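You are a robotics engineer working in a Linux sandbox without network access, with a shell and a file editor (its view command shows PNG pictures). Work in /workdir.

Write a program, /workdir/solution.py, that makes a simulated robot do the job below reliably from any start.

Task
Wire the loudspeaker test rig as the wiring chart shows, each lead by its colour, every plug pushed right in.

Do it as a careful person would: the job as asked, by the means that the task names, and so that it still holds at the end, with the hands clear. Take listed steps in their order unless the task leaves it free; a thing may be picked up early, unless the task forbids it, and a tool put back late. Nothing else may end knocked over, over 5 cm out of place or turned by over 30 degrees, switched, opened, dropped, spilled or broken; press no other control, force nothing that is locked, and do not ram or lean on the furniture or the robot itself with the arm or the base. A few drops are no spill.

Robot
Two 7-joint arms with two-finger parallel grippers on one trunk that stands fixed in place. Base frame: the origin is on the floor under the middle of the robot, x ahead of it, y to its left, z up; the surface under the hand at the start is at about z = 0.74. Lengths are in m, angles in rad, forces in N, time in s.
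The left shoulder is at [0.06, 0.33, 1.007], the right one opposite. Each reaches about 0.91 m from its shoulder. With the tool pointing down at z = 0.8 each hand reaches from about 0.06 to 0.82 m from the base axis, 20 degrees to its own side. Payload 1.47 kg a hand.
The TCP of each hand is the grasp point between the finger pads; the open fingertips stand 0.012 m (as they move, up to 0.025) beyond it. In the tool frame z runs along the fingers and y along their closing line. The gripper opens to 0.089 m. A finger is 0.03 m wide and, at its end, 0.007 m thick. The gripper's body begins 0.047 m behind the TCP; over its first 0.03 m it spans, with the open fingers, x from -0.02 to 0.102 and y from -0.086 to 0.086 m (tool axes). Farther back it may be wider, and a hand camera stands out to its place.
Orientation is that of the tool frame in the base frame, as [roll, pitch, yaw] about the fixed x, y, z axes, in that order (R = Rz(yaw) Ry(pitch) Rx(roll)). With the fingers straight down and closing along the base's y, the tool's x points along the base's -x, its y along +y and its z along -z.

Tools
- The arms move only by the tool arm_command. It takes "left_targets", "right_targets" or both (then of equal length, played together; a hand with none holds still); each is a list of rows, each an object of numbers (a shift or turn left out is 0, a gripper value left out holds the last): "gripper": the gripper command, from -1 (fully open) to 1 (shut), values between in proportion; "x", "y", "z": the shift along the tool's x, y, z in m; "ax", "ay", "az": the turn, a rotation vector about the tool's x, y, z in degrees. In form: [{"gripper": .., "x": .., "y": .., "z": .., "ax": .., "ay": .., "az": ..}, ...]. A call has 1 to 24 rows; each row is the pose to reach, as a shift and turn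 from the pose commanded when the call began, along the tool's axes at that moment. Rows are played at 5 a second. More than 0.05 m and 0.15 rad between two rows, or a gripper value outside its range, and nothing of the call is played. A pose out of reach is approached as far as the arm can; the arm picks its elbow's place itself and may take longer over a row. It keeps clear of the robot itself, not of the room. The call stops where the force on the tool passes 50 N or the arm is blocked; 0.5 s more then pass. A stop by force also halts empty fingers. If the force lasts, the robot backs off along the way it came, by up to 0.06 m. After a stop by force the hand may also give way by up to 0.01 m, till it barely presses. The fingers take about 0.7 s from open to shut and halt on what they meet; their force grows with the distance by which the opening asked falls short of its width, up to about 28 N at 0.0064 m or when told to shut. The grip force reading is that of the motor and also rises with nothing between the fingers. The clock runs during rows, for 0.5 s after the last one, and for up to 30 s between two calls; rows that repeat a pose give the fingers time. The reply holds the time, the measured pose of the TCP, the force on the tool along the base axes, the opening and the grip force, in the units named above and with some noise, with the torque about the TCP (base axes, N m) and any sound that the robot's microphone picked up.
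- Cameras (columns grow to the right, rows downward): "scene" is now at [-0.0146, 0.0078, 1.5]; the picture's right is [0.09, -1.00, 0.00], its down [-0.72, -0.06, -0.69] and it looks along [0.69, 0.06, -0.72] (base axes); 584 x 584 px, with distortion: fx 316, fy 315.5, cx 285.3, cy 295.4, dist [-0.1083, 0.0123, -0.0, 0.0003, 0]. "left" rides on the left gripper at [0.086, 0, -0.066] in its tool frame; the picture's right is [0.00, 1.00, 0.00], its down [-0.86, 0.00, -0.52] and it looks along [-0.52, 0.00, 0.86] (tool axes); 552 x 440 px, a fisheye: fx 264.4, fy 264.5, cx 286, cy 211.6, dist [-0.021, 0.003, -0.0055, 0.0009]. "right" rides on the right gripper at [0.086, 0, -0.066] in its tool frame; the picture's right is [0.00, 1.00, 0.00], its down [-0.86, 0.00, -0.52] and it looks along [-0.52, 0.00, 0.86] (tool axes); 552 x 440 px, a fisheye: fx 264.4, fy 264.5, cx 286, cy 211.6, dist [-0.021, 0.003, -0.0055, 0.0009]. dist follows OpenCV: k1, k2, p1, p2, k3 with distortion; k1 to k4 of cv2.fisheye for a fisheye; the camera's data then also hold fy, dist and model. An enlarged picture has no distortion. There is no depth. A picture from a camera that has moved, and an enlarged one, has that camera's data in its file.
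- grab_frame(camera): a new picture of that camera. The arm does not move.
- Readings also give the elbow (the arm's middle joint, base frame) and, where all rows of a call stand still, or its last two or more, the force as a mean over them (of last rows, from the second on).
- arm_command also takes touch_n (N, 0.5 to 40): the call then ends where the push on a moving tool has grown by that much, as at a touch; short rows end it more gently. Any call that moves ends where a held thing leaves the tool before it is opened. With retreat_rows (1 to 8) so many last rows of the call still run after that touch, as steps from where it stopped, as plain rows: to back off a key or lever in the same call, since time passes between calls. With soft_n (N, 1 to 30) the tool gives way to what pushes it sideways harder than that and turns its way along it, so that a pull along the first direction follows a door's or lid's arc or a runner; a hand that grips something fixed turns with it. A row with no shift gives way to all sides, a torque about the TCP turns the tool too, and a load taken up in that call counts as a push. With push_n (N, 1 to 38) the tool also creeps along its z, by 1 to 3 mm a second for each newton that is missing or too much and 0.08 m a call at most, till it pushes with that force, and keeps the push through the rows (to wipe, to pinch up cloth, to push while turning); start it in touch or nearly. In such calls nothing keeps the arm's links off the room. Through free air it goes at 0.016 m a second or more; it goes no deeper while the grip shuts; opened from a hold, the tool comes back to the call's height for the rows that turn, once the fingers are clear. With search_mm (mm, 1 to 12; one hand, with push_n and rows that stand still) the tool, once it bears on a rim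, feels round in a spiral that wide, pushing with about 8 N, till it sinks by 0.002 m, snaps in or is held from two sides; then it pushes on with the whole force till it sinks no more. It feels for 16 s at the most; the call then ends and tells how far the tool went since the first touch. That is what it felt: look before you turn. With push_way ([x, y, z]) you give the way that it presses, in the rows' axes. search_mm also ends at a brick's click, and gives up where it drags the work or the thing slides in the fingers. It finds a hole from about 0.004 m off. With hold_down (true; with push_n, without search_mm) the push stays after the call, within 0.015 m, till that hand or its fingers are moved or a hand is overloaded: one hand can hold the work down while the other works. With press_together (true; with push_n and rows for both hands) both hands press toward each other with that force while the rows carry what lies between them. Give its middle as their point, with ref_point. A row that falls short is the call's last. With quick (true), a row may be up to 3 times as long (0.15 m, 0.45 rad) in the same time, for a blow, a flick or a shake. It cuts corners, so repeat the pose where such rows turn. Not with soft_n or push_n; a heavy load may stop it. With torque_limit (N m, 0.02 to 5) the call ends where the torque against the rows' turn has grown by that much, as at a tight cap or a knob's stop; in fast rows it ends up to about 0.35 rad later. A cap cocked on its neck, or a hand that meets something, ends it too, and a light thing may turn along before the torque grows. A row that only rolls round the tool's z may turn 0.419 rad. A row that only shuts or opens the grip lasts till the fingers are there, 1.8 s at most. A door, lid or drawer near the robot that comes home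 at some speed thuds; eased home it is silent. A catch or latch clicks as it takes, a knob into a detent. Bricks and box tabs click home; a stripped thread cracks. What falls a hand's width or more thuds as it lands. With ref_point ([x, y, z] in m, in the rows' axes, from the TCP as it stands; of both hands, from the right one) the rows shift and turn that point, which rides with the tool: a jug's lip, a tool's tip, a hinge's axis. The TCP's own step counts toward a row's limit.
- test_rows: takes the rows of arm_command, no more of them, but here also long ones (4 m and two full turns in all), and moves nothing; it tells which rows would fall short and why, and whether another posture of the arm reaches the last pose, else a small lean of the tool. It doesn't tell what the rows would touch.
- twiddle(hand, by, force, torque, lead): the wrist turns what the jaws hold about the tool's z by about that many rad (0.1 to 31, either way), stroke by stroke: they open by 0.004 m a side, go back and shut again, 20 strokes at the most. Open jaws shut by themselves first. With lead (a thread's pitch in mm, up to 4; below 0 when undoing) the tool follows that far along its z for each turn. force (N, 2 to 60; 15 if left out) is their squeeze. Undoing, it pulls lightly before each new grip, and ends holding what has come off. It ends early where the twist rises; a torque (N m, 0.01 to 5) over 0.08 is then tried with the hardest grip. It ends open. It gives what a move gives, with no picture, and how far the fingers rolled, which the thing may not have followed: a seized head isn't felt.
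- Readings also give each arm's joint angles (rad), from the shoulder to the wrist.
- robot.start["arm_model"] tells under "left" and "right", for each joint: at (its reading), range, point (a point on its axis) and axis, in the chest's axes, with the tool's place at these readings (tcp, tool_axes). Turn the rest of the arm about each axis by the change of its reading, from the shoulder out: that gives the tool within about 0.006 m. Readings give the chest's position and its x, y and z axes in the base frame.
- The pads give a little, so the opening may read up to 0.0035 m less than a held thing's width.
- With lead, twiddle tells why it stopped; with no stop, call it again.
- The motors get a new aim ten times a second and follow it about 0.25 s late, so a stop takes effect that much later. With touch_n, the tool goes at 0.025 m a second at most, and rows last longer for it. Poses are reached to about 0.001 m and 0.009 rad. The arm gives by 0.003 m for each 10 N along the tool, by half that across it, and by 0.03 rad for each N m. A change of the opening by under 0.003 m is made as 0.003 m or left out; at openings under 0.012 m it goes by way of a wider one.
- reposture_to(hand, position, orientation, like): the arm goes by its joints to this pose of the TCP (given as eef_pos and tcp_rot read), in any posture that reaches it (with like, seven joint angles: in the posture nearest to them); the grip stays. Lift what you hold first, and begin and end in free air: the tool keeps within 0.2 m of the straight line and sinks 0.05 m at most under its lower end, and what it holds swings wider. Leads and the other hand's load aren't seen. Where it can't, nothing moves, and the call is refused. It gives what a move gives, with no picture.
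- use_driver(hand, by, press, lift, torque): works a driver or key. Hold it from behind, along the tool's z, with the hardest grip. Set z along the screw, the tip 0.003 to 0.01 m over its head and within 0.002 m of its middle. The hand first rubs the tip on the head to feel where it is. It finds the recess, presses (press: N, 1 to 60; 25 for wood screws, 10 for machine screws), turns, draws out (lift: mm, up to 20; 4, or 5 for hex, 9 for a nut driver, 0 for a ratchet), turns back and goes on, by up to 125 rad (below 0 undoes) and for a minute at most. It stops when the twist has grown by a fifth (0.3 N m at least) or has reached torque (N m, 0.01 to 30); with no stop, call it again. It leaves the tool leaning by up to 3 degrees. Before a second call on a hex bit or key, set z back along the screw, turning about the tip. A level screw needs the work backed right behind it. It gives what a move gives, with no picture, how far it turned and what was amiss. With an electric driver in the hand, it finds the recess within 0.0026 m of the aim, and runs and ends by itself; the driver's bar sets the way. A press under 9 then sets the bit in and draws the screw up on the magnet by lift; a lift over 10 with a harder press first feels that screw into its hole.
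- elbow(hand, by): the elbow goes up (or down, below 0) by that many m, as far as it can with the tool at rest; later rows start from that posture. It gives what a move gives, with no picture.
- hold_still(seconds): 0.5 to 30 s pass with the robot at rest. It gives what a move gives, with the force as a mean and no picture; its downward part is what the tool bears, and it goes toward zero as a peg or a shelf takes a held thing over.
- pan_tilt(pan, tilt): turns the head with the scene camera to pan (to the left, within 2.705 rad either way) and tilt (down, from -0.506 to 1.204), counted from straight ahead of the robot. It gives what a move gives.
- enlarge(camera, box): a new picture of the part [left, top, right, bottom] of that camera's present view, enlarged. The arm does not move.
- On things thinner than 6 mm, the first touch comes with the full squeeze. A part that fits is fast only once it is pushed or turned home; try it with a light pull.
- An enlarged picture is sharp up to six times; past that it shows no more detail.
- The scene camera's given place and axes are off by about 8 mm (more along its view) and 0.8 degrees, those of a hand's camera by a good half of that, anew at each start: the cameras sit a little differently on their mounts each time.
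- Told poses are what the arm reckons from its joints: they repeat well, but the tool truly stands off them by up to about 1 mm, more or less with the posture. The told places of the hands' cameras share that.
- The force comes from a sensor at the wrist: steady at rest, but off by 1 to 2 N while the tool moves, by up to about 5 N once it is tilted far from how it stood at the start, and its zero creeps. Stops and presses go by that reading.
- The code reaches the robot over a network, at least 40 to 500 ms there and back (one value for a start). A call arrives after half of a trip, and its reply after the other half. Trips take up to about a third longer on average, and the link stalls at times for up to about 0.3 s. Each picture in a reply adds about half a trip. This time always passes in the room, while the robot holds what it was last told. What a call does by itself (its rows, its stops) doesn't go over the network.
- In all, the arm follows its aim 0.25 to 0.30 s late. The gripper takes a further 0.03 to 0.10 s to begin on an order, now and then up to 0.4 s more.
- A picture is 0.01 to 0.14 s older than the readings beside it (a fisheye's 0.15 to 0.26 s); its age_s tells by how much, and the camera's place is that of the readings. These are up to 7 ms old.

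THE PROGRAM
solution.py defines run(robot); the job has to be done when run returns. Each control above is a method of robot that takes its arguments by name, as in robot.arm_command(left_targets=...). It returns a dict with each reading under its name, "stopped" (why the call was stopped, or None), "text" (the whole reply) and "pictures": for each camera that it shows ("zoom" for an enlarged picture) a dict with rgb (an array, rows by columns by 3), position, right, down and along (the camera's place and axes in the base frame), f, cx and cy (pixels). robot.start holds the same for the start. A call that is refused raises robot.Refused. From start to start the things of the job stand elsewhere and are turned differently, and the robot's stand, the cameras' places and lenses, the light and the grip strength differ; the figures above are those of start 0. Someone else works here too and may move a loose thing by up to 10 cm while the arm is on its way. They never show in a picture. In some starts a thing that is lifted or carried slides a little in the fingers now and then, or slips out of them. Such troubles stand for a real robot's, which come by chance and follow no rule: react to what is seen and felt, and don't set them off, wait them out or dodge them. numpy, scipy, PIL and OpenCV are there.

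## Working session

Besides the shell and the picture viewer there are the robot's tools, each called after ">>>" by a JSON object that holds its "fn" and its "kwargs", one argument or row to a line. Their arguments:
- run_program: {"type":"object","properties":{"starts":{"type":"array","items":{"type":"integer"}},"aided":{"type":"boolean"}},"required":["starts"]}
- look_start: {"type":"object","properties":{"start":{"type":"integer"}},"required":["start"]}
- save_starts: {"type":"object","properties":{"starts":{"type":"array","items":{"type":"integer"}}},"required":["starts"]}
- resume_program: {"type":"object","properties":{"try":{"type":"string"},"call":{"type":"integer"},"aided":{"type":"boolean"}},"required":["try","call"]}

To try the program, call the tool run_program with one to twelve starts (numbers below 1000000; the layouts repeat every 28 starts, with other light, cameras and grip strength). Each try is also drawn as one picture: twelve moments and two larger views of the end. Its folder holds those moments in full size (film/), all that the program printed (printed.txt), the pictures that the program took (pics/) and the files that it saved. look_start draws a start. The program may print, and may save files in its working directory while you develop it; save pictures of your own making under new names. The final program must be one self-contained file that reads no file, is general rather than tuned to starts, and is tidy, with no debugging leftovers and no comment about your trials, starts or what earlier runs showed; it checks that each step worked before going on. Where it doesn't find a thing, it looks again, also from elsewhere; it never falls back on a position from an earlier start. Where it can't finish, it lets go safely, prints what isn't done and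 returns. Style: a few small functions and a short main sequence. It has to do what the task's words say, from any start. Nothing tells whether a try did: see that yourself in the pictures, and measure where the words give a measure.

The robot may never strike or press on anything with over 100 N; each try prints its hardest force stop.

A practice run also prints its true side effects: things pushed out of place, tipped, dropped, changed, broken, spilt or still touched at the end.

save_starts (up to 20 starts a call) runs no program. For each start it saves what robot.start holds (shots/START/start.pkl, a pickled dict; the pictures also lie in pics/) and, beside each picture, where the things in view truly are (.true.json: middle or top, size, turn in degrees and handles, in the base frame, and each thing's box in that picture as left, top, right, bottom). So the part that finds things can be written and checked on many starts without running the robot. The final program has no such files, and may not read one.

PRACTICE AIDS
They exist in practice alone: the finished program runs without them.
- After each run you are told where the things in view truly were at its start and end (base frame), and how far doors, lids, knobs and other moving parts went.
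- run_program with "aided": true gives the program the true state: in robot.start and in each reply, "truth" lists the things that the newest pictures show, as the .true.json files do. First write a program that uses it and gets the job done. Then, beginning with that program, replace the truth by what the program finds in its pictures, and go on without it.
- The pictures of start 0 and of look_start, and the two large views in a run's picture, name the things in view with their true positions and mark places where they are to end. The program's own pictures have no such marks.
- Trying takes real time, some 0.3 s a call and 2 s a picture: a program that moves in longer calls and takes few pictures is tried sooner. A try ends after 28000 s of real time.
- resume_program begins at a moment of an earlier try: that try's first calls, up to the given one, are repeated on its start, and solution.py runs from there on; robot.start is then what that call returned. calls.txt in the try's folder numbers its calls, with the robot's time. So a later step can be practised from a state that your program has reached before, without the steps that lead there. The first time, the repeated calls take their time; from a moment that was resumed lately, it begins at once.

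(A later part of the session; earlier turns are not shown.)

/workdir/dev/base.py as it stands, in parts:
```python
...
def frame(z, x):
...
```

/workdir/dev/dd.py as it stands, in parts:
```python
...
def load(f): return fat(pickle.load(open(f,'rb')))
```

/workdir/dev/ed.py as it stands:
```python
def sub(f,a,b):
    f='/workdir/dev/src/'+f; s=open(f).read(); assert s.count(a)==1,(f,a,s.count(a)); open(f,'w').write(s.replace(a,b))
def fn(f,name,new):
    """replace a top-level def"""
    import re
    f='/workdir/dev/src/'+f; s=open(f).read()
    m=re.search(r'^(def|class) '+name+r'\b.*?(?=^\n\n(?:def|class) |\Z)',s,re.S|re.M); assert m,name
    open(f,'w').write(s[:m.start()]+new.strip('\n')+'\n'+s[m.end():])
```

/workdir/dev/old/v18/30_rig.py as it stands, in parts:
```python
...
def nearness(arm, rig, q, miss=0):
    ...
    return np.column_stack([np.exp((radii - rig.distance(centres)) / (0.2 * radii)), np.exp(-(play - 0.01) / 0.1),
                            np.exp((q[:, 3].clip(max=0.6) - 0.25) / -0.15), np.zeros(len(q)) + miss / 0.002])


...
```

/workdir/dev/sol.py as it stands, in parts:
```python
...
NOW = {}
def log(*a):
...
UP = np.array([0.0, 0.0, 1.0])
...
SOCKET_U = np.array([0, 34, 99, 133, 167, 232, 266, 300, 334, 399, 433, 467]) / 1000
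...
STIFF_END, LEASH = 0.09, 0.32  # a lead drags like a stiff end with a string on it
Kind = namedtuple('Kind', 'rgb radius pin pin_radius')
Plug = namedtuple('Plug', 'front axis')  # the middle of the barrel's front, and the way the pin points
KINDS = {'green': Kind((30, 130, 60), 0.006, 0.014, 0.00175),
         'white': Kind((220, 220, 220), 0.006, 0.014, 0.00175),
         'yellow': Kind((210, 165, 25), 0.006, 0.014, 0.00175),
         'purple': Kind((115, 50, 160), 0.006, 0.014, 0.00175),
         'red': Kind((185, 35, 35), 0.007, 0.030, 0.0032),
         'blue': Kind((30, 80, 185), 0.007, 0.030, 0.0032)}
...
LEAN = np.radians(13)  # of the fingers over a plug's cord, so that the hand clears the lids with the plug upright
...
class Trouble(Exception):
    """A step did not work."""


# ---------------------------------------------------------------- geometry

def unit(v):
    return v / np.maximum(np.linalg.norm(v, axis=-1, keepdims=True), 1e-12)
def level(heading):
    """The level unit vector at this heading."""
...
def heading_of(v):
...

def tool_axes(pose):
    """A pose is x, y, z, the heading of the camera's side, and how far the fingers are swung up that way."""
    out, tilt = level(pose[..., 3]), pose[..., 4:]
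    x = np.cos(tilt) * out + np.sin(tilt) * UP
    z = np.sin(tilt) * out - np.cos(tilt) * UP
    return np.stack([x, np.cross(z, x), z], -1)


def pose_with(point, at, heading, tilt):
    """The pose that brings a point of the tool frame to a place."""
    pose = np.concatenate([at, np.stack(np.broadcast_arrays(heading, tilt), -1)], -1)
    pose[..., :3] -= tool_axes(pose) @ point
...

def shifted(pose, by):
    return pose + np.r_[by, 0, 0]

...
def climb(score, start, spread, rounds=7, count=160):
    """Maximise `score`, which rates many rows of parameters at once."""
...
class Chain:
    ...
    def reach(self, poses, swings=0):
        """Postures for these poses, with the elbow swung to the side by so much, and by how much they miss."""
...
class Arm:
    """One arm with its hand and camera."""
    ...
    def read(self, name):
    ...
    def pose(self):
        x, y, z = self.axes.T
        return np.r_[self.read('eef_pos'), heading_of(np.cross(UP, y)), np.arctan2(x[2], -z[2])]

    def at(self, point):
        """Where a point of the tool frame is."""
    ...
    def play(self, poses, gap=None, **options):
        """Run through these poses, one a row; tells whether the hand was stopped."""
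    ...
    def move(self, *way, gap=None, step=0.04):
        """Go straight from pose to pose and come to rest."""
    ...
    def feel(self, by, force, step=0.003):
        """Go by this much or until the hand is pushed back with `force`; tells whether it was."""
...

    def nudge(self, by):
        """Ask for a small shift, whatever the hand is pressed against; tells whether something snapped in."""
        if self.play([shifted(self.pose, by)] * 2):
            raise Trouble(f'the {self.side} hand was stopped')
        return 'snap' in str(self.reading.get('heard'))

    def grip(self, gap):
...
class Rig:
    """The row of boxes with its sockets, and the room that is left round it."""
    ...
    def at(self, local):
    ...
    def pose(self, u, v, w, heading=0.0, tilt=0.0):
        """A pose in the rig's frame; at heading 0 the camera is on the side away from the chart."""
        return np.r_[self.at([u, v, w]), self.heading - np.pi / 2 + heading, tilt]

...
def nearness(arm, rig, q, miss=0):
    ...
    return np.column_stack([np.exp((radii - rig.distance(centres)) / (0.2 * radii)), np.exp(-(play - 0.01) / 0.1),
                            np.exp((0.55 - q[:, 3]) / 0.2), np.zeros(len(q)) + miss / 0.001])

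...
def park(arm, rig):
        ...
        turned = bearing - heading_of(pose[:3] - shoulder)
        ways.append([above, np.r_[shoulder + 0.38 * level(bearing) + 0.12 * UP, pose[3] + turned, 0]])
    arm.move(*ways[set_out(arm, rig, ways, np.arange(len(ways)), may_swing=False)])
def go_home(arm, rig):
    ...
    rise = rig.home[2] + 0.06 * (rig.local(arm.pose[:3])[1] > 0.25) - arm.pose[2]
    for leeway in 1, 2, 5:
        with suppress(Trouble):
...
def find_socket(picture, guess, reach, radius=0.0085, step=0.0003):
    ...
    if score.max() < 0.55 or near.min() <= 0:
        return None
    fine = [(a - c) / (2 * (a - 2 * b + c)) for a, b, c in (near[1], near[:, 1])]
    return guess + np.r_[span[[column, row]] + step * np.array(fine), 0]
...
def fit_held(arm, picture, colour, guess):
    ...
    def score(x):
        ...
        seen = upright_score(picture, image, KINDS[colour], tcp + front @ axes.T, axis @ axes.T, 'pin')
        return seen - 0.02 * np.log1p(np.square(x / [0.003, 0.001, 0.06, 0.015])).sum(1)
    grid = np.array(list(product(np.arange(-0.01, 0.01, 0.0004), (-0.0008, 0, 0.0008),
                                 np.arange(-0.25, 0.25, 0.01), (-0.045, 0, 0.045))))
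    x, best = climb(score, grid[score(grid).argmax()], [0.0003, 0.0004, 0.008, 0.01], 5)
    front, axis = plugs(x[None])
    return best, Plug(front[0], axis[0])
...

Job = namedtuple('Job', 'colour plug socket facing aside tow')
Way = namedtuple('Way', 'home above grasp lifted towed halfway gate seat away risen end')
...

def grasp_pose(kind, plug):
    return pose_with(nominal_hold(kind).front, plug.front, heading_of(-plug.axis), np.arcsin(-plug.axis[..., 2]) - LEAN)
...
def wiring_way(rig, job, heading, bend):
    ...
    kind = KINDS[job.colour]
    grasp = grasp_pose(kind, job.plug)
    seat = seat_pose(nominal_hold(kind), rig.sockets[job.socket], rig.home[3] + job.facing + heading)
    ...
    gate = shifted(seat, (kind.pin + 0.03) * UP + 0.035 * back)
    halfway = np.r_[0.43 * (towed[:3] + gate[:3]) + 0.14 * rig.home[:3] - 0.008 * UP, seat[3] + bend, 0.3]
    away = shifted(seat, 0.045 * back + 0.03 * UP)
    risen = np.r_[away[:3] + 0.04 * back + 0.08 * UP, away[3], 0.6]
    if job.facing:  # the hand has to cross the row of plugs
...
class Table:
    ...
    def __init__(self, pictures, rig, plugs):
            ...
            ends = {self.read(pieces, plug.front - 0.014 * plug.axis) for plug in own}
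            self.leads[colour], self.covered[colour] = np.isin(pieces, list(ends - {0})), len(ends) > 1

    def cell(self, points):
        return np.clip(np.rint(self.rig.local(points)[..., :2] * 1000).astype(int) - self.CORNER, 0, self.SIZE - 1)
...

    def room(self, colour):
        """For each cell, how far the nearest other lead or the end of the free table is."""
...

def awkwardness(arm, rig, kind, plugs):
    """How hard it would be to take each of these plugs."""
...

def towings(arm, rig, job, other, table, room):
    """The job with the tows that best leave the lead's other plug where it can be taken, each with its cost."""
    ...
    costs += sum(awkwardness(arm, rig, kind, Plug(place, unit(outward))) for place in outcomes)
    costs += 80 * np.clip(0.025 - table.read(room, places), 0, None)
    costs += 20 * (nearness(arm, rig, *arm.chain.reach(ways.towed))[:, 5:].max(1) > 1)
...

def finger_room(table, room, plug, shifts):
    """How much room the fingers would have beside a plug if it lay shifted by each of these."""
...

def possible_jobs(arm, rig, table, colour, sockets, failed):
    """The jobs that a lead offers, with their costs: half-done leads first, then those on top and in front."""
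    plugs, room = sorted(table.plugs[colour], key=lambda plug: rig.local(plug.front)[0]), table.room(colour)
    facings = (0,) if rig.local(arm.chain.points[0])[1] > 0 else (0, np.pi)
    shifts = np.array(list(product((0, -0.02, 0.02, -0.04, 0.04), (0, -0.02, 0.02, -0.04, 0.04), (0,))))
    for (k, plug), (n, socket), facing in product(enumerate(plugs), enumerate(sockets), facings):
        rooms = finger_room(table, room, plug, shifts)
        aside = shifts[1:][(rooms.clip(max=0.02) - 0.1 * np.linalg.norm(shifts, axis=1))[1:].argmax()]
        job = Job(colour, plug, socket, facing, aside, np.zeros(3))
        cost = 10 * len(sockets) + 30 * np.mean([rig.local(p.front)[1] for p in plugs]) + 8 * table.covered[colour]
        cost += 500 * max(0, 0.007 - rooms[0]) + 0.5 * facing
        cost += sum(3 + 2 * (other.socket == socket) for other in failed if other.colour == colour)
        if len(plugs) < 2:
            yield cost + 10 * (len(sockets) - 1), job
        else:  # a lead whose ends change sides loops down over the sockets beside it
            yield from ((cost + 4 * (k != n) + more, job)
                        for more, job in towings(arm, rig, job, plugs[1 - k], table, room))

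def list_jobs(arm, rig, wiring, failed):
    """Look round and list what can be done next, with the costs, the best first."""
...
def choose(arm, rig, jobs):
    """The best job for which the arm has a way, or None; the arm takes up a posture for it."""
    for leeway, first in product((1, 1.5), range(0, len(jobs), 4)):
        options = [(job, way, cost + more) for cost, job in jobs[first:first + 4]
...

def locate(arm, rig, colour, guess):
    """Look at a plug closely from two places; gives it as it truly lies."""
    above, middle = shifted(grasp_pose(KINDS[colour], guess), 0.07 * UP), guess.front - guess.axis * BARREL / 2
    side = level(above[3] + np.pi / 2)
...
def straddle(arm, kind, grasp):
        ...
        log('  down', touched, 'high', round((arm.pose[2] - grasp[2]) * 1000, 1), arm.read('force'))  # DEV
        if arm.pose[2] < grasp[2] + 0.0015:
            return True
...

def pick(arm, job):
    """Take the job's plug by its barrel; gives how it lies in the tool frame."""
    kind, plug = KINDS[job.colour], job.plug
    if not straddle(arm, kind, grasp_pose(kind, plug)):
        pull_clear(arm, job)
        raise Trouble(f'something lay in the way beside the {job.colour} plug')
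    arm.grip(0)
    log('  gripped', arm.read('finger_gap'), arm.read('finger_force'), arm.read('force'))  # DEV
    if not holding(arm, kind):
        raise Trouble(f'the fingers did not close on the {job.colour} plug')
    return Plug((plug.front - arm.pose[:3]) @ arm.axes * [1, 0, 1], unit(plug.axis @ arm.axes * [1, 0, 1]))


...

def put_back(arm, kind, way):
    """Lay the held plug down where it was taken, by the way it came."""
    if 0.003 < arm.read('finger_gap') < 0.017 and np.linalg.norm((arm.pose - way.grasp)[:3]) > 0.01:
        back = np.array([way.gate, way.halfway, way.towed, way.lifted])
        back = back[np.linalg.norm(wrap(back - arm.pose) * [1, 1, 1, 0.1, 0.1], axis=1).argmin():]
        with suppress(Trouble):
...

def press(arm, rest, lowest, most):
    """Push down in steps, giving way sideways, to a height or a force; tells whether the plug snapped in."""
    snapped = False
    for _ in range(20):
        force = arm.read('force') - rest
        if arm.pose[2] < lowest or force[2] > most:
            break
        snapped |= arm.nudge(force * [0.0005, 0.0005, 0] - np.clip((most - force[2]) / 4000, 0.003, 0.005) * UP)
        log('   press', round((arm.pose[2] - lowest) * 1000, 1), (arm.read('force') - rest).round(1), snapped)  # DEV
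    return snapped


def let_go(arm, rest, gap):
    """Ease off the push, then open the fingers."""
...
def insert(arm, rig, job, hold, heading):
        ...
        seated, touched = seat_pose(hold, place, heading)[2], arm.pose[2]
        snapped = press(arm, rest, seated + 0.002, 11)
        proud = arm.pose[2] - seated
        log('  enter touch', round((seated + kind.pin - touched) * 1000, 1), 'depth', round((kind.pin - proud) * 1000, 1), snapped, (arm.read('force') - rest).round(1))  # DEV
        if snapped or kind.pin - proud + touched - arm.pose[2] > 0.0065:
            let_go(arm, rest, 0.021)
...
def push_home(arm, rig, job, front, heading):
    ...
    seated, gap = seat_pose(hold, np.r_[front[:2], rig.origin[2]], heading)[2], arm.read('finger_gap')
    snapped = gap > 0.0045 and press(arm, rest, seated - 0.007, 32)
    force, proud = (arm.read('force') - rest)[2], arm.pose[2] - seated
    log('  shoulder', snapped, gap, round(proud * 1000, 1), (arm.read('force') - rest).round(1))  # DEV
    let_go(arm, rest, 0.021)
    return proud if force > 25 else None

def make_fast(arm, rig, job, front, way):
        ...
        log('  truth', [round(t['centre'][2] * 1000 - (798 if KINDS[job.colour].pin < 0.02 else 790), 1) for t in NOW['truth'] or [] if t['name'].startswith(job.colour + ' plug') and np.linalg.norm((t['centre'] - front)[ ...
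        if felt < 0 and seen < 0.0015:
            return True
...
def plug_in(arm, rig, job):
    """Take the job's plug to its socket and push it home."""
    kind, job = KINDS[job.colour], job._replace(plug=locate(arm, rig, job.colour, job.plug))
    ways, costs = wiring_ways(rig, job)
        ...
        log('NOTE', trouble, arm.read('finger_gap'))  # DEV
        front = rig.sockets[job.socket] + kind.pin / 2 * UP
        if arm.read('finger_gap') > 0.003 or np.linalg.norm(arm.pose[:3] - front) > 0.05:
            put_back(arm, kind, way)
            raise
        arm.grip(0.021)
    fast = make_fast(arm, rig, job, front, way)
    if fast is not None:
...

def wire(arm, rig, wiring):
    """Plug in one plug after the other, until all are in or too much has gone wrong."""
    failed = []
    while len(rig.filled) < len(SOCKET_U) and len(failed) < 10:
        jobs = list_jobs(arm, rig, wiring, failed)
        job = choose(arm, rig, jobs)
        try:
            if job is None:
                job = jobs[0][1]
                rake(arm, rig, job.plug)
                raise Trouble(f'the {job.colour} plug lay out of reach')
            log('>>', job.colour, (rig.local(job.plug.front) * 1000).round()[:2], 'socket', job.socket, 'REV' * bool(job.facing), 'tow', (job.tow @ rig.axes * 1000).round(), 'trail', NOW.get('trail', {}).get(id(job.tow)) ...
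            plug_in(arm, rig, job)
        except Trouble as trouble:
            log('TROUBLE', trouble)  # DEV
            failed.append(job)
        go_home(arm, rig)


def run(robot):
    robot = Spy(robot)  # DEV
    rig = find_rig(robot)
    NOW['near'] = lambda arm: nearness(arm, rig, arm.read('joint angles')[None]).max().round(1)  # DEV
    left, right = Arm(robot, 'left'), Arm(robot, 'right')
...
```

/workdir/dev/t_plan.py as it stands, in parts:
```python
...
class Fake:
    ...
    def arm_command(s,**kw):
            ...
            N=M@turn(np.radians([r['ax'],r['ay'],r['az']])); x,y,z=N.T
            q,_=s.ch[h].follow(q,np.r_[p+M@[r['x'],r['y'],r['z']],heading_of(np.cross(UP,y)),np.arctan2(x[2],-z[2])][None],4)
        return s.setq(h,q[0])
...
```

View /workdir/view/a.png

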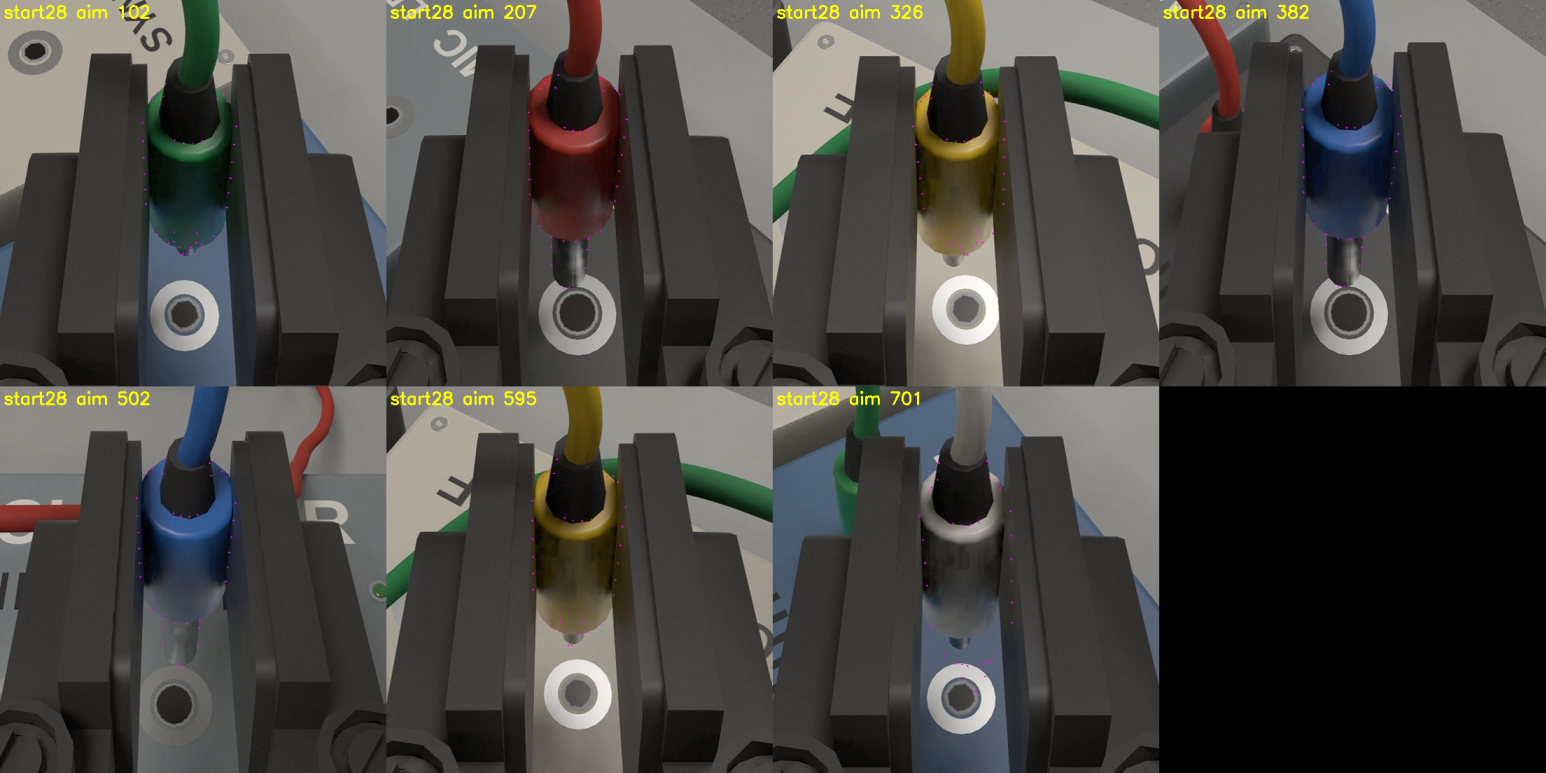

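```bash
cd /workdir/dev; cp -r src old/v19; python3 - <<'E'
from ed import *
fn('10_geometry.py','tool_axes','''
def tool_axes(pose):
    """A pose is x, y, z, the heading of the camera's side, the fingers' tilt that way, and their roll to the left."""
    out, tilt, roll = level(pose[..., 3]), pose[..., 4:5], pose[..., 5:]
    up = np.cos(roll) * UP - np.sin(roll) * np.cross(UP, out)
    x = np.cos(tilt) * out + np.sin(tilt) * up
    z = np.sin(tilt) * out - np.cos(tilt) * up
    return np.stack([x, np.cross(z, x), z], -1)
''')
sub('10_geometry.py','def pose_with(point, at, heading, tilt):','def pose_with(point, at, heading, tilt, roll=0.0):')
sub('10_geometry.py','np.broadcast_arrays(heading, tilt)','np.broadcast_arrays(heading, tilt, roll)')
sub('10_geometry.py','np.r_[by, 0, 0]','np.r_[by, 0, 0, 0]')
sub('20_arm.py',"np.arctan2(x[2], -z[2])]","np.arctan2(x[2], -z[2]), -np.arcsin(y[2])]")
sub('20_arm.py',"    def nudge(self, by):\n        \"\"\"Ask for a small shift, whatever the hand is pressed against; tells whether something snapped in.\"\"\"\n        if self.play([shifted(self.pose, by)] * 2):\n            raise Trouble(f'the {self.side} hand was stopped')\n        return 'snap' in str(self.reading.get('heard'))\n",
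"    def nudge(self, by):\n        \"\"\"Ask for a small shift, whatever the hand is pressed against; tells whether the hand was stopped.\"\"\"\n        return self.play([shifted(self.pose, by)] * 2)\n")
sub('30_rig.py',"self.heading - np.pi / 2 + heading, tilt]","self.heading - np.pi / 2 + heading, tilt, 0]")
sub('30_rig.py',"pose[3] + turned, 0]]","pose[3] + turned, 0, 0]]")
sub('30_rig.py',"miss / 0.001","miss / 0.002")
sub('30_rig.py',"for leeway in 1, 2, 5:","for leeway in 1, 2, np.inf:")
sub('60_choose.py',"'colour plug socket facing aside tow'","'colour plug socket roll facing tow'")
fn('60_choose.py','grasp_pose','''
def grasp_pose(kind, plug, roll):
    tilt = np.arcsin(-plug.axis[..., 2]) - LEAN
    return pose_with(nominal_hold(kind).front, plug.front, heading_of(-plug.axis), tilt, roll)
''')
sub('60_choose.py',"grasp = grasp_pose(kind, job.plug)","grasp = grasp_pose(kind, job.plug, job.roll)")
sub('60_choose.py',"seat[3] + bend, 0.3]","seat[3] + bend, 0.3, 0]")
sub('60_choose.py',"away[3], 0.6]","away[3], 0.6, 0]")
fn('60_choose.py','awkwardness','''
def awkwardness(arm, rig, kind, plugs, roll=0.0):
    """How hard it would be to take each of these plugs."""
    grasps = grasp_pose(kind, plugs, roll)
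    near = [nearness(arm, rig, *arm.chain.reach(poses))[:, 5:].max(1) for poses in (grasps, shifted(grasps, 0.07 * UP))]
    return np.max(near, 0).clip(0, 5) + 80 * np.clip(-0.035 - rig.local(plugs.front)[:, 0], 0, None)


def best_roll(arm, rig, kind, plug, most):
    """The roll at which the hand best reaches a plug and keeps clear of things; a rolled hand takes it less deep."""
    rolls, plugs = np.linspace(-most, most, 9), Plug(*(np.tile(part, (9, 1)) for part in plug))
    return rolls[(awkwardness(arm, rig, kind, plugs, rolls) + 0.6 * np.abs(rolls) / most).argmin()]
''')
fn('60_choose.py','finger_room','''
def finger_room(table, colour, plugs):
    """How much room the fingers have beside each of these plugs."""
    return np.min([table.read(table.room[colour], plugs.front + along * plugs.axis + aside * np.cross(UP, plugs.axis))
                   for along, aside in product((-0.008, -0.02, -0.032), (-0.013, 0.013))], 0)


def better_place(arm, rig, table, job):
    """The shift that would leave a job's plug where the fingers have room and the arm reaches it well."""
    steps = np.arange(-0.06, 0.061, 0.015)
    shifts = np.array(list(product(steps, steps, [0])))
    plugs, size = Plug(job.plug.front + shifts, np.tile(job.plug.axis, (len(shifts), 1))), np.linalg.norm(shifts, axis=1)
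    costs = awkwardness(arm, rig, KINDS[job.colour], plugs) - 100 * finger_room(table, job.colour, plugs).clip(0, 0.018)
    return shifts[(costs + 10 * size + 9 * (size < 0.01)).argmin()]
''')
fn('60_choose.py','possible_jobs','''
def possible_jobs(arm, rig, table, colour, sockets, failed):
    """The jobs that a lead offers, with their costs: half-done leads first, then those on top and in front."""
    plugs = sorted(table.plugs[colour], key=lambda plug: rig.local(plug.front)[0])
    rolls = [best_roll(arm, rig, KINDS[colour], plug, 0.12) for plug in plugs]
    facings = (0,) if rig.local(arm.chain.points[0])[1] > 0 else (0, np.pi)
    for (k, plug), (n, socket), facing in product(enumerate(plugs), enumerate(sockets), facings):
        job = Job(colour, plug, socket, rolls[k], facing, np.zeros(3))
        cost = 10 * len(sockets) + 30 * np.mean([rig.local(p.front)[1] for p in plugs]) + 8 * table.covered[colour]
        cost += 500 * max(0, 0.007 - finger_room(table, colour, plug)) + 5 * abs(job.roll) + 0.5 * facing
        cost += sum(3 + 2 * (other.socket == socket) for other in failed if other.colour == colour)
        if len(plugs) < 2:
            yield cost + 10 * (len(sockets) - 1), job._replace(tow=ARCH * UP)
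        else:  # a lead whose ends change sides loops down over the sockets beside it
            yield from ((cost + 4 * (k != n) + more, job) for more, job in towings(arm, rig, job, plugs[1 - k], table))
''')
sub('60_choose.py',"def towings(arm, rig, job, other, table, room):","def towings(arm, rig, job, other, table):")
sub('60_choose.py',"table.read(room, places)","table.read(table.room[job.colour], places)")
sub('60_choose.py',"    def room(self, colour):","    def room_round(self, colour):")
sub('60_choose.py',"np.isin(pieces, list(ends - {0})), len(ends) > 1\n","np.isin(pieces, list(ends - {0})), len(ends) > 1\n        self.room = {colour: self.room_round(colour) for colour in plugs}\n")
fn('60_choose.py','list_jobs','''
def look_round(arm, rig, empty):
    """The table with a loose plug for each empty socket, looked for from further places where one is missing."""
    plugs, views = {colour: [] for colour in empty}, []
    for u, tilt in (0, 0), (0.16, 0.4), (0.34, 0.4):
        if any(len(found) < len(empty[colour]) for colour, found in plugs.items()):
            views.append(survey(arm, rig, u, tilt))
            plugs = {colour: loose_plugs(views[-1], rig, colour, len(empty[colour]), found)
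                     for colour, found in plugs.items()}
    if not any(plugs.values()):
        raise Trouble('no loose plug was found')
    return Table(views[0], rig, plugs)
''')
sub('60_choose.py','''    for leeway, first in product((1, 1.5), range(0, len(jobs), 4)):''','''    log('  jobs', [(round(float(c), 1), j.colour[0], round(rig.local(j.plug.front)[0] * 1000), j.socket, round(float(j.roll), 2), 'R' * bool(j.facing)) for c, j in jobs[:12]])  # DEV
    for leeway, first in product((1, 1.5), range(0, len(jobs), 4)):''')
sub('00_head.py',"Kind = namedtuple","ARCH = 0.1  # a lead's second plug is lifted by so much more, so that the cord stands up clear of the sockets\nKind = namedtuple")

sub('50_plugs.py','''    grid = np.array(list(product(np.arange(-0.01, 0.01, 0.0004), (-0.0008, 0, 0.0008),
                                 np.arange(-0.25, 0.25, 0.01), (-0.045, 0, 0.045))))
    x, best = climb(score, grid[score(grid).argmax()], [0.0003, 0.0004, 0.008, 0.01], 5)
''','''    grid = np.array(list(product(np.arange(-0.01, 0.01, 0.0004), np.arange(-0.0028, 0.003, 0.0007),
                                 np.arange(-0.25, 0.25, 0.0125), (-0.045, 0, 0.045))))
    scores = np.concatenate([score(part) for part in np.array_split(grid, 4)])
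    x, best = climb(score, grid[scores.argmax()], [0.0003, 0.0004, 0.008, 0.01], 5)
''')
sub('50_plugs.py',"[0.003, 0.001, 0.06, 0.015]","[0.003, 0.002, 0.06, 0.015]")

sub('70_work.py',"def locate(arm, rig, colour, guess):","def locate(arm, rig, job):")
sub('70_work.py',"    above, middle = shifted(grasp_pose(KINDS[colour], guess), 0.07 * UP),","    colour, guess = job.colour, job.plug\n    above, middle = shifted(grasp_pose(KINDS[colour], guess, job.roll), 0.07 * UP),")
sub('70_work.py',"locate(arm, rig, job.colour, job.plug)","locate(arm, rig, job)")
fn('70_work.py','pick','''
def pick(arm, job):
    """Take the job's plug by its barrel; gives how it lies in the tool frame."""
    kind, plug = KINDS[job.colour], job.plug
    if not straddle(arm, kind, grasp_pose(kind, plug, job.roll)):
        raise Hemmed(f'something lay in the way beside the {job.colour} plug')
    arm.grip(0)
    log('  gripped', arm.read('finger_gap'), arm.read('finger_force'), arm.read('force'))  # DEV
    if not holding(arm, kind):
        raise Trouble(f'the fingers did not close on the {job.colour} plug')
    return Plug((plug.front - arm.pose[:3]) @ arm.axes * [1, 0, 1], unit(plug.axis @ arm.axes * [1, 0, 1]))
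''')
sub('70_work.py',"if arm.pose[2] < grasp[2] + 0.0015:","if arm.pose[2] < grasp[2] + 0.0015 + 0.01 * abs(grasp[5]):")
fn('70_work.py','pull_clear','''
def pull_clear(arm, rig, job, shift):
    """Take a plug that is hemmed in or hard to reach as well as it can be taken, and lay it down by so much aside."""
    kind, options = KINDS[job.colour], []
    for roll, along, tilt in product(np.arange(-0.3, 0.31, 0.075), (0.018, 0), (0, -0.2, 0.2)):
        plug = Plug(job.plug.front + along * job.plug.axis, unit(job.plug.axis + tilt * UP))
        grasp = shifted(grasp_pose(kind, plug, roll), 0.015 * tilt * UP)
        way = [rig.home] + [shifted(grasp, by) for by in (0.04 * UP, 0 * UP, shift + 0.02 * UP, shift + 0.06 * UP)]
        options.append((way, 4 * abs(roll) + 3 * abs(tilt) - 20 * along))
    ways, costs = zip(*options)
    grasp = ways[set_out(arm, rig, ways, np.array(costs), leeway=1.3)][2]
    straddle(arm, kind, grasp)
    arm.grip(0)
    log('  pull clear', arm.read('finger_gap'), (shift @ rig.axes * 1000).round(), grasp[4:].round(2))  # DEV
    arm.move(shifted(arm.pose, 0.02 * UP), shifted(arm.pose, shift + 0.02 * UP), step=0.015)
    arm.feel(-0.022 * UP, 4)
    arm.grip(2 * kind.radius + 0.009)
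''')
fn('70_work.py','rake','')
fn('70_work.py','press','''
def press(arm, rest, lowest, most):
    """Push down in steps, giving way sideways, to a height or a force; gives the force that was reached."""
    for _ in range(20):
        force = arm.read('force') - rest
        if arm.pose[2] < lowest or force[2] > most:
            break
        if arm.nudge(force * [0.0005, 0.0005, 0] - np.clip((most - force[2]) / 4000, 0.003, 0.005) * UP):
            break
        NOW['snap'] |= 'snap' in str(arm.reading.get('heard'))  # DEV
        log('   press', round((arm.pose[2] - lowest) * 1000, 1), (arm.read('force') - rest).round(1), arm.reading.get('heard'))  # DEV
    return force[2]
''')
sub('70_work.py',"        snapped = press(arm, rest, seated + 0.002, 11)\n","        NOW['snap'] = False  # DEV\n        press(arm, rest, seated + 0.002, 11)\n")
sub('70_work.py',"1), snapped, (arm.read('force') - rest).round(1))  # DEV\n        if snapped or kind.pin","1), NOW['snap'], (arm.read('force') - rest).round(1))  # DEV\n        if not holding(arm, kind) or kind.pin")
sub('70_work.py','''    snapped = gap > 0.0045 and press(arm, rest, seated - 0.007, 32)
    force, proud = (arm.read('force') - rest)[2], arm.pose[2] - seated
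    log('  shoulder', snapped,''','''    NOW['snap'] = False  # DEV
    force, proud = gap > 0.0045 and press(arm, rest, seated - 0.007, 32), arm.pose[2] - seated
    log('  shoulder', NOW['snap'],''')
sub('70_work.py',"return proud if force > 25 else None","return proud if force > 20 else None")
sub('70_work.py',"if felt < 0 and seen < 0.0015:","if felt < 0.002 and seen < 0.0015:")
sub('70_work.py',"[1, 1, 1, 0.1, 0.1]","[1, 1, 1, 0.1, 0.1, 0.1]")
sub('70_work.py','''        front = rig.sockets[job.socket] + kind.pin / 2 * UP
        if arm.read('finger_gap') > 0.003 or np.linalg.norm(arm.pose[:3] - front) > 0.05:
            put_back(arm, kind, way)
            raise
        arm.grip(0.021)
''','''        put_back(arm, kind, way)
        raise
''')
fn('70_work.py','wire','''
def wire(arm, rig, wiring):
    """Plug in one plug after the other, until all are in or too much has gone wrong."""
    failed = []
    while len(rig.filled) < len(SOCKET_U) and len(failed) < 10:
        empty = {colour: sorted(set(pair) - set(rig.filled)) for colour, pair in wiring.items()}
        table = look_round(arm, rig, {colour: sockets for colour, sockets in empty.items() if sockets})
        jobs = [job for colour in table.plugs for job in possible_jobs(arm, rig, table, colour, empty[colour], failed)]
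        jobs.sort(key=lambda job: job[0])
        job = jobs[0][1]
        try:
            job = choose(arm, rig, jobs)
            log('>>', job.colour, (rig.local(job.plug.front) * 1000).round()[:2], 'socket', job.socket, 'REV' * bool(job.facing), 'roll%.2f' % job.roll if job.roll else '', 'tow', (job.tow @ rig.axes * 1000).round(), 'trail', NOW.get('trail', {}).get(id(job.tow)) if len(empty[job.colour]) > 1 else '')  # DEV
            plug_in(arm, rig, job)
        except Trouble as trouble:
            log('TROUBLE', trouble)  # DEV
            failed.append(job)
            if isinstance(trouble, Hemmed):
                go_home(arm, rig)
                with suppress(Trouble):
                    pull_clear(arm, rig, job, better_place(arm, rig, table, job))
        go_home(arm, rig)
''')
sub('60_choose.py',"    return None\n","    raise Hemmed('no plug lay within reach')\n")
sub('60_choose.py',"has a way, or None;","has a way;")
sub('00_head.py','''    """A step did not work."""
''','''    """A step did not work."""


class Hemmed(Trouble):
    """A plug cannot be taken properly where it lies."""
''')
E
python3 - <<'E'
import re
s=open('/workdir/dev/src/70_work.py').read(); s=re.sub(r'\n{4,}','\n\n\n',s); open('/workdir/dev/src/70_work.py','w').write(s)
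E
sed -i 's/np.arctan2(x\[2\],-z\[2\])\]/np.arctan2(x[2],-z[2]),-np.arcsin(y[2])]/' t_plan.py
cat > t19.py <<'E'
# offline: all layouts from the truth
from t_plan import *
import sol,sys,json,glob
V='-v' in sys.argv; NOW['near']=lambda a:0
sol.log=(lambda *a:print(*a) if 'jobs' in a[0] else None) if V else (lambda *a:None)
W={'green':[1,5],'white':[0,2],'yellow':[3,9],'purple':[4,6],'red':[8,11],'blue':[7,10]}
ORG=pickle.load(open('org.pkl','rb'))
class T2(Table):
    def __init__(s,rig,plugs):
        s.rig,s.plugs=rig,plugs; s.leads={}; s.covered={c:False for c in plugs}
        for c,P in plugs.items():
            im=np.zeros(s.SIZE[::-1],np.uint8)
            for p in P: s.draw(im,p,KINDS[c].pin,-.045,1,11)
            if len(P)==2: cv2.line(im,*s.cell(np.array([p.front-.04*p.axis for p in P])).tolist(),1,10)
            s.leads[c]=im>0
        s.room={c:s.room_round(c) for c in plugs}
def setup(n):
    P={}
    for f in glob.glob(f'../shots/{n}/pics/*.true.json'):
        d=json.load(open(f)); d=d if isinstance(d,list) else d.get('things',d)
        for t in d:
            if 'lead' in t['name']:
                e=np.unique(np.array(t['corners']),axis=0); a=unit((e[0]-e[1])*[1,1,0]); P[t['name'].split()[0]]=[Plug(e[0]+.038*a,a),Plug(e[1]-.038*a,-a)]
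    rig=Rig(ORG[n],np.radians(-45) if n in(0,18) else 0.); rig.chart=np.array([0.0,0.30,-0.046]),0.45
    f=Fake(n); arm=Arm(f,'right' if n in(0,18) else 'left'); go_home(arm,rig)
    return P,rig,arm
def after_locate(arm,rig,job):
    above=shifted(grasp_pose(KINDS[job.colour],job.plug,job.roll),0.07*UP); side=level(above[3]+np.pi/2); side*=np.sign(side@(rig.home[:3]-job.plug.front))
    arm.move(shifted(above,0.06*side+0.03*UP)); arm.move(above)
    ways,costs=wiring_ways(rig,job)
    way=ways[set_out(arm,rig,[w[1:] for w in ways],costs,may_swing=False,leeway=1.7)]
    arm.move(*way[2:]); return way
if __name__=='__main__':
  for n in eval(sys.argv[1]):
    P,rig,arm=setup(n); out=[]; t=time.time()
    while P:
        tb=T2(rig,P); jobs=sorted((j for c in P for j in possible_jobs(arm,rig,tb,c,[s for s in W[c] if s not in rig.filled],[])),key=lambda j:j[0])
        try: job=choose(arm,rig,jobs)
        except Trouble as e: out.append('NONE '+str([(c,(rig.local(p.front)*1000).round()[:2].tolist()) for c in P for p in P[c]])); break
        w=NOW['cost'][1].max(); s='%s%d'%(job.colour[0],job.socket)+'R'*bool(job.facing)+('r%.2f'%job.roll if job.roll else '')+('(%.1f)'%w if w>.7 else '')
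        try: after_locate(arm,rig,job)
        except Trouble as e: s+='!!'
        go_home(arm,rig)
        rig.filled[job.socket]=True; rest=[p for p in P[job.colour] if p is not job.plug]
        if rest:
            tr=NOW['trail'][id(job.tow)]/1000; pl=rig.at([*tr,-.04]); P[job.colour]=[Plug(pl,unit((pl-rig.sockets[job.socket])*[1,1,0]))]; s+='>%d,%d'%tuple(tr*1000)
        else: del P[job.colour]
        out.append(s)
    print(n,' '.join(out),'%.0fs'%(time.time()-t),flush=True)
E
python3 build.py lib; export OMP_NUM_THREADS=1 OPENBLAS_NUM_THREADS=1; (python3 t19.py '[0,2,12,22,9,21]' > o1.txt 2>&1 &  python3 t19.py '[18,5,11,23,20,6]' > o2.txt 2>&1; wait); cat o1.txt o2.txt
```

```text
0 w0>233,143 r8>406,178 r11 y3>346,171 y9(0.7) g1R(0.8)>172,165 w2R g5R(0.9) b7R>341,210 b10R NONE [('purple', [-40.0, 318.0]), ('purple', [372.0, 270.0])] 56s
2 w0>235,140 w2 g1>270,138 g5 y3>312,207 y9 r8>367,215 r11 b7>439,225 b10 p6r-0.12>108,223 p4 33s
12 w0>234,142 w2 g1>272,136 g5 y3>310,207 y9 r8>407,208 r11 b7>380,242 b10 p4>356,198 p6 34s
22 w0>238,135 w2 r11(0.7)>236,128 r8 y3>339,180 y9 b7>434,227 b10 p6>101,218 p4 g5>163,125 NONE [('green', [163.0, 125.0])] 36s
9 w0!!>227,152 w2 y3>325,195 y9 g1>197,202 g5 r8>386,202 r11 b7>434,227 b10 p4>341,211 p6 39s
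21 g5>-12,117 g1 w0>238,136 w2 y3>310,207 y9 r8>359,207 r11 b7>448,218 b10 p4r0.12>332,218 p6 39s
18 g1>279,121 w0>236,138 r8>447,179 r11 y3!!>343,175 y9 b7>367,238 b10 p4>192,268 p6 NONE [('green', [279.0, 121.0]), ('white', [236.0, 138.0])] 44s
5 w0>231,146 w2 g1>268,143 g5 y3>310,207 y9 r8>386,207 r11 b7>434,227 b10 p4>341,211 p6 34s
11 w0!!>238,136 w2 g1>270,138 g5 y3>302,208 y9 r8>352,203 r11 b7>448,218 p4>341,211 p6 NONE [('blue', [448.0, 218.0])] 32s
23 g1>250,141 g5 r8>487,189 r11(0.9) y3>348,170 y9 b7>436,226 b10 p4>342,210 p6 w2r-0.12(1.1)>319,144 w0 33s
20 w0>233,143 w2 r8>446,174 r11 y3>348,169 y9 b7>436,226 b10 p6(0.8)>110,225 p4 g1>249,146 g5 37s
6 w0>235,139 w2 g1>269,140 g5 y3>312,207 y9 r8>332,218 r11 b7>437,225 b10 p4r0.03>316,229 p6 40s
```

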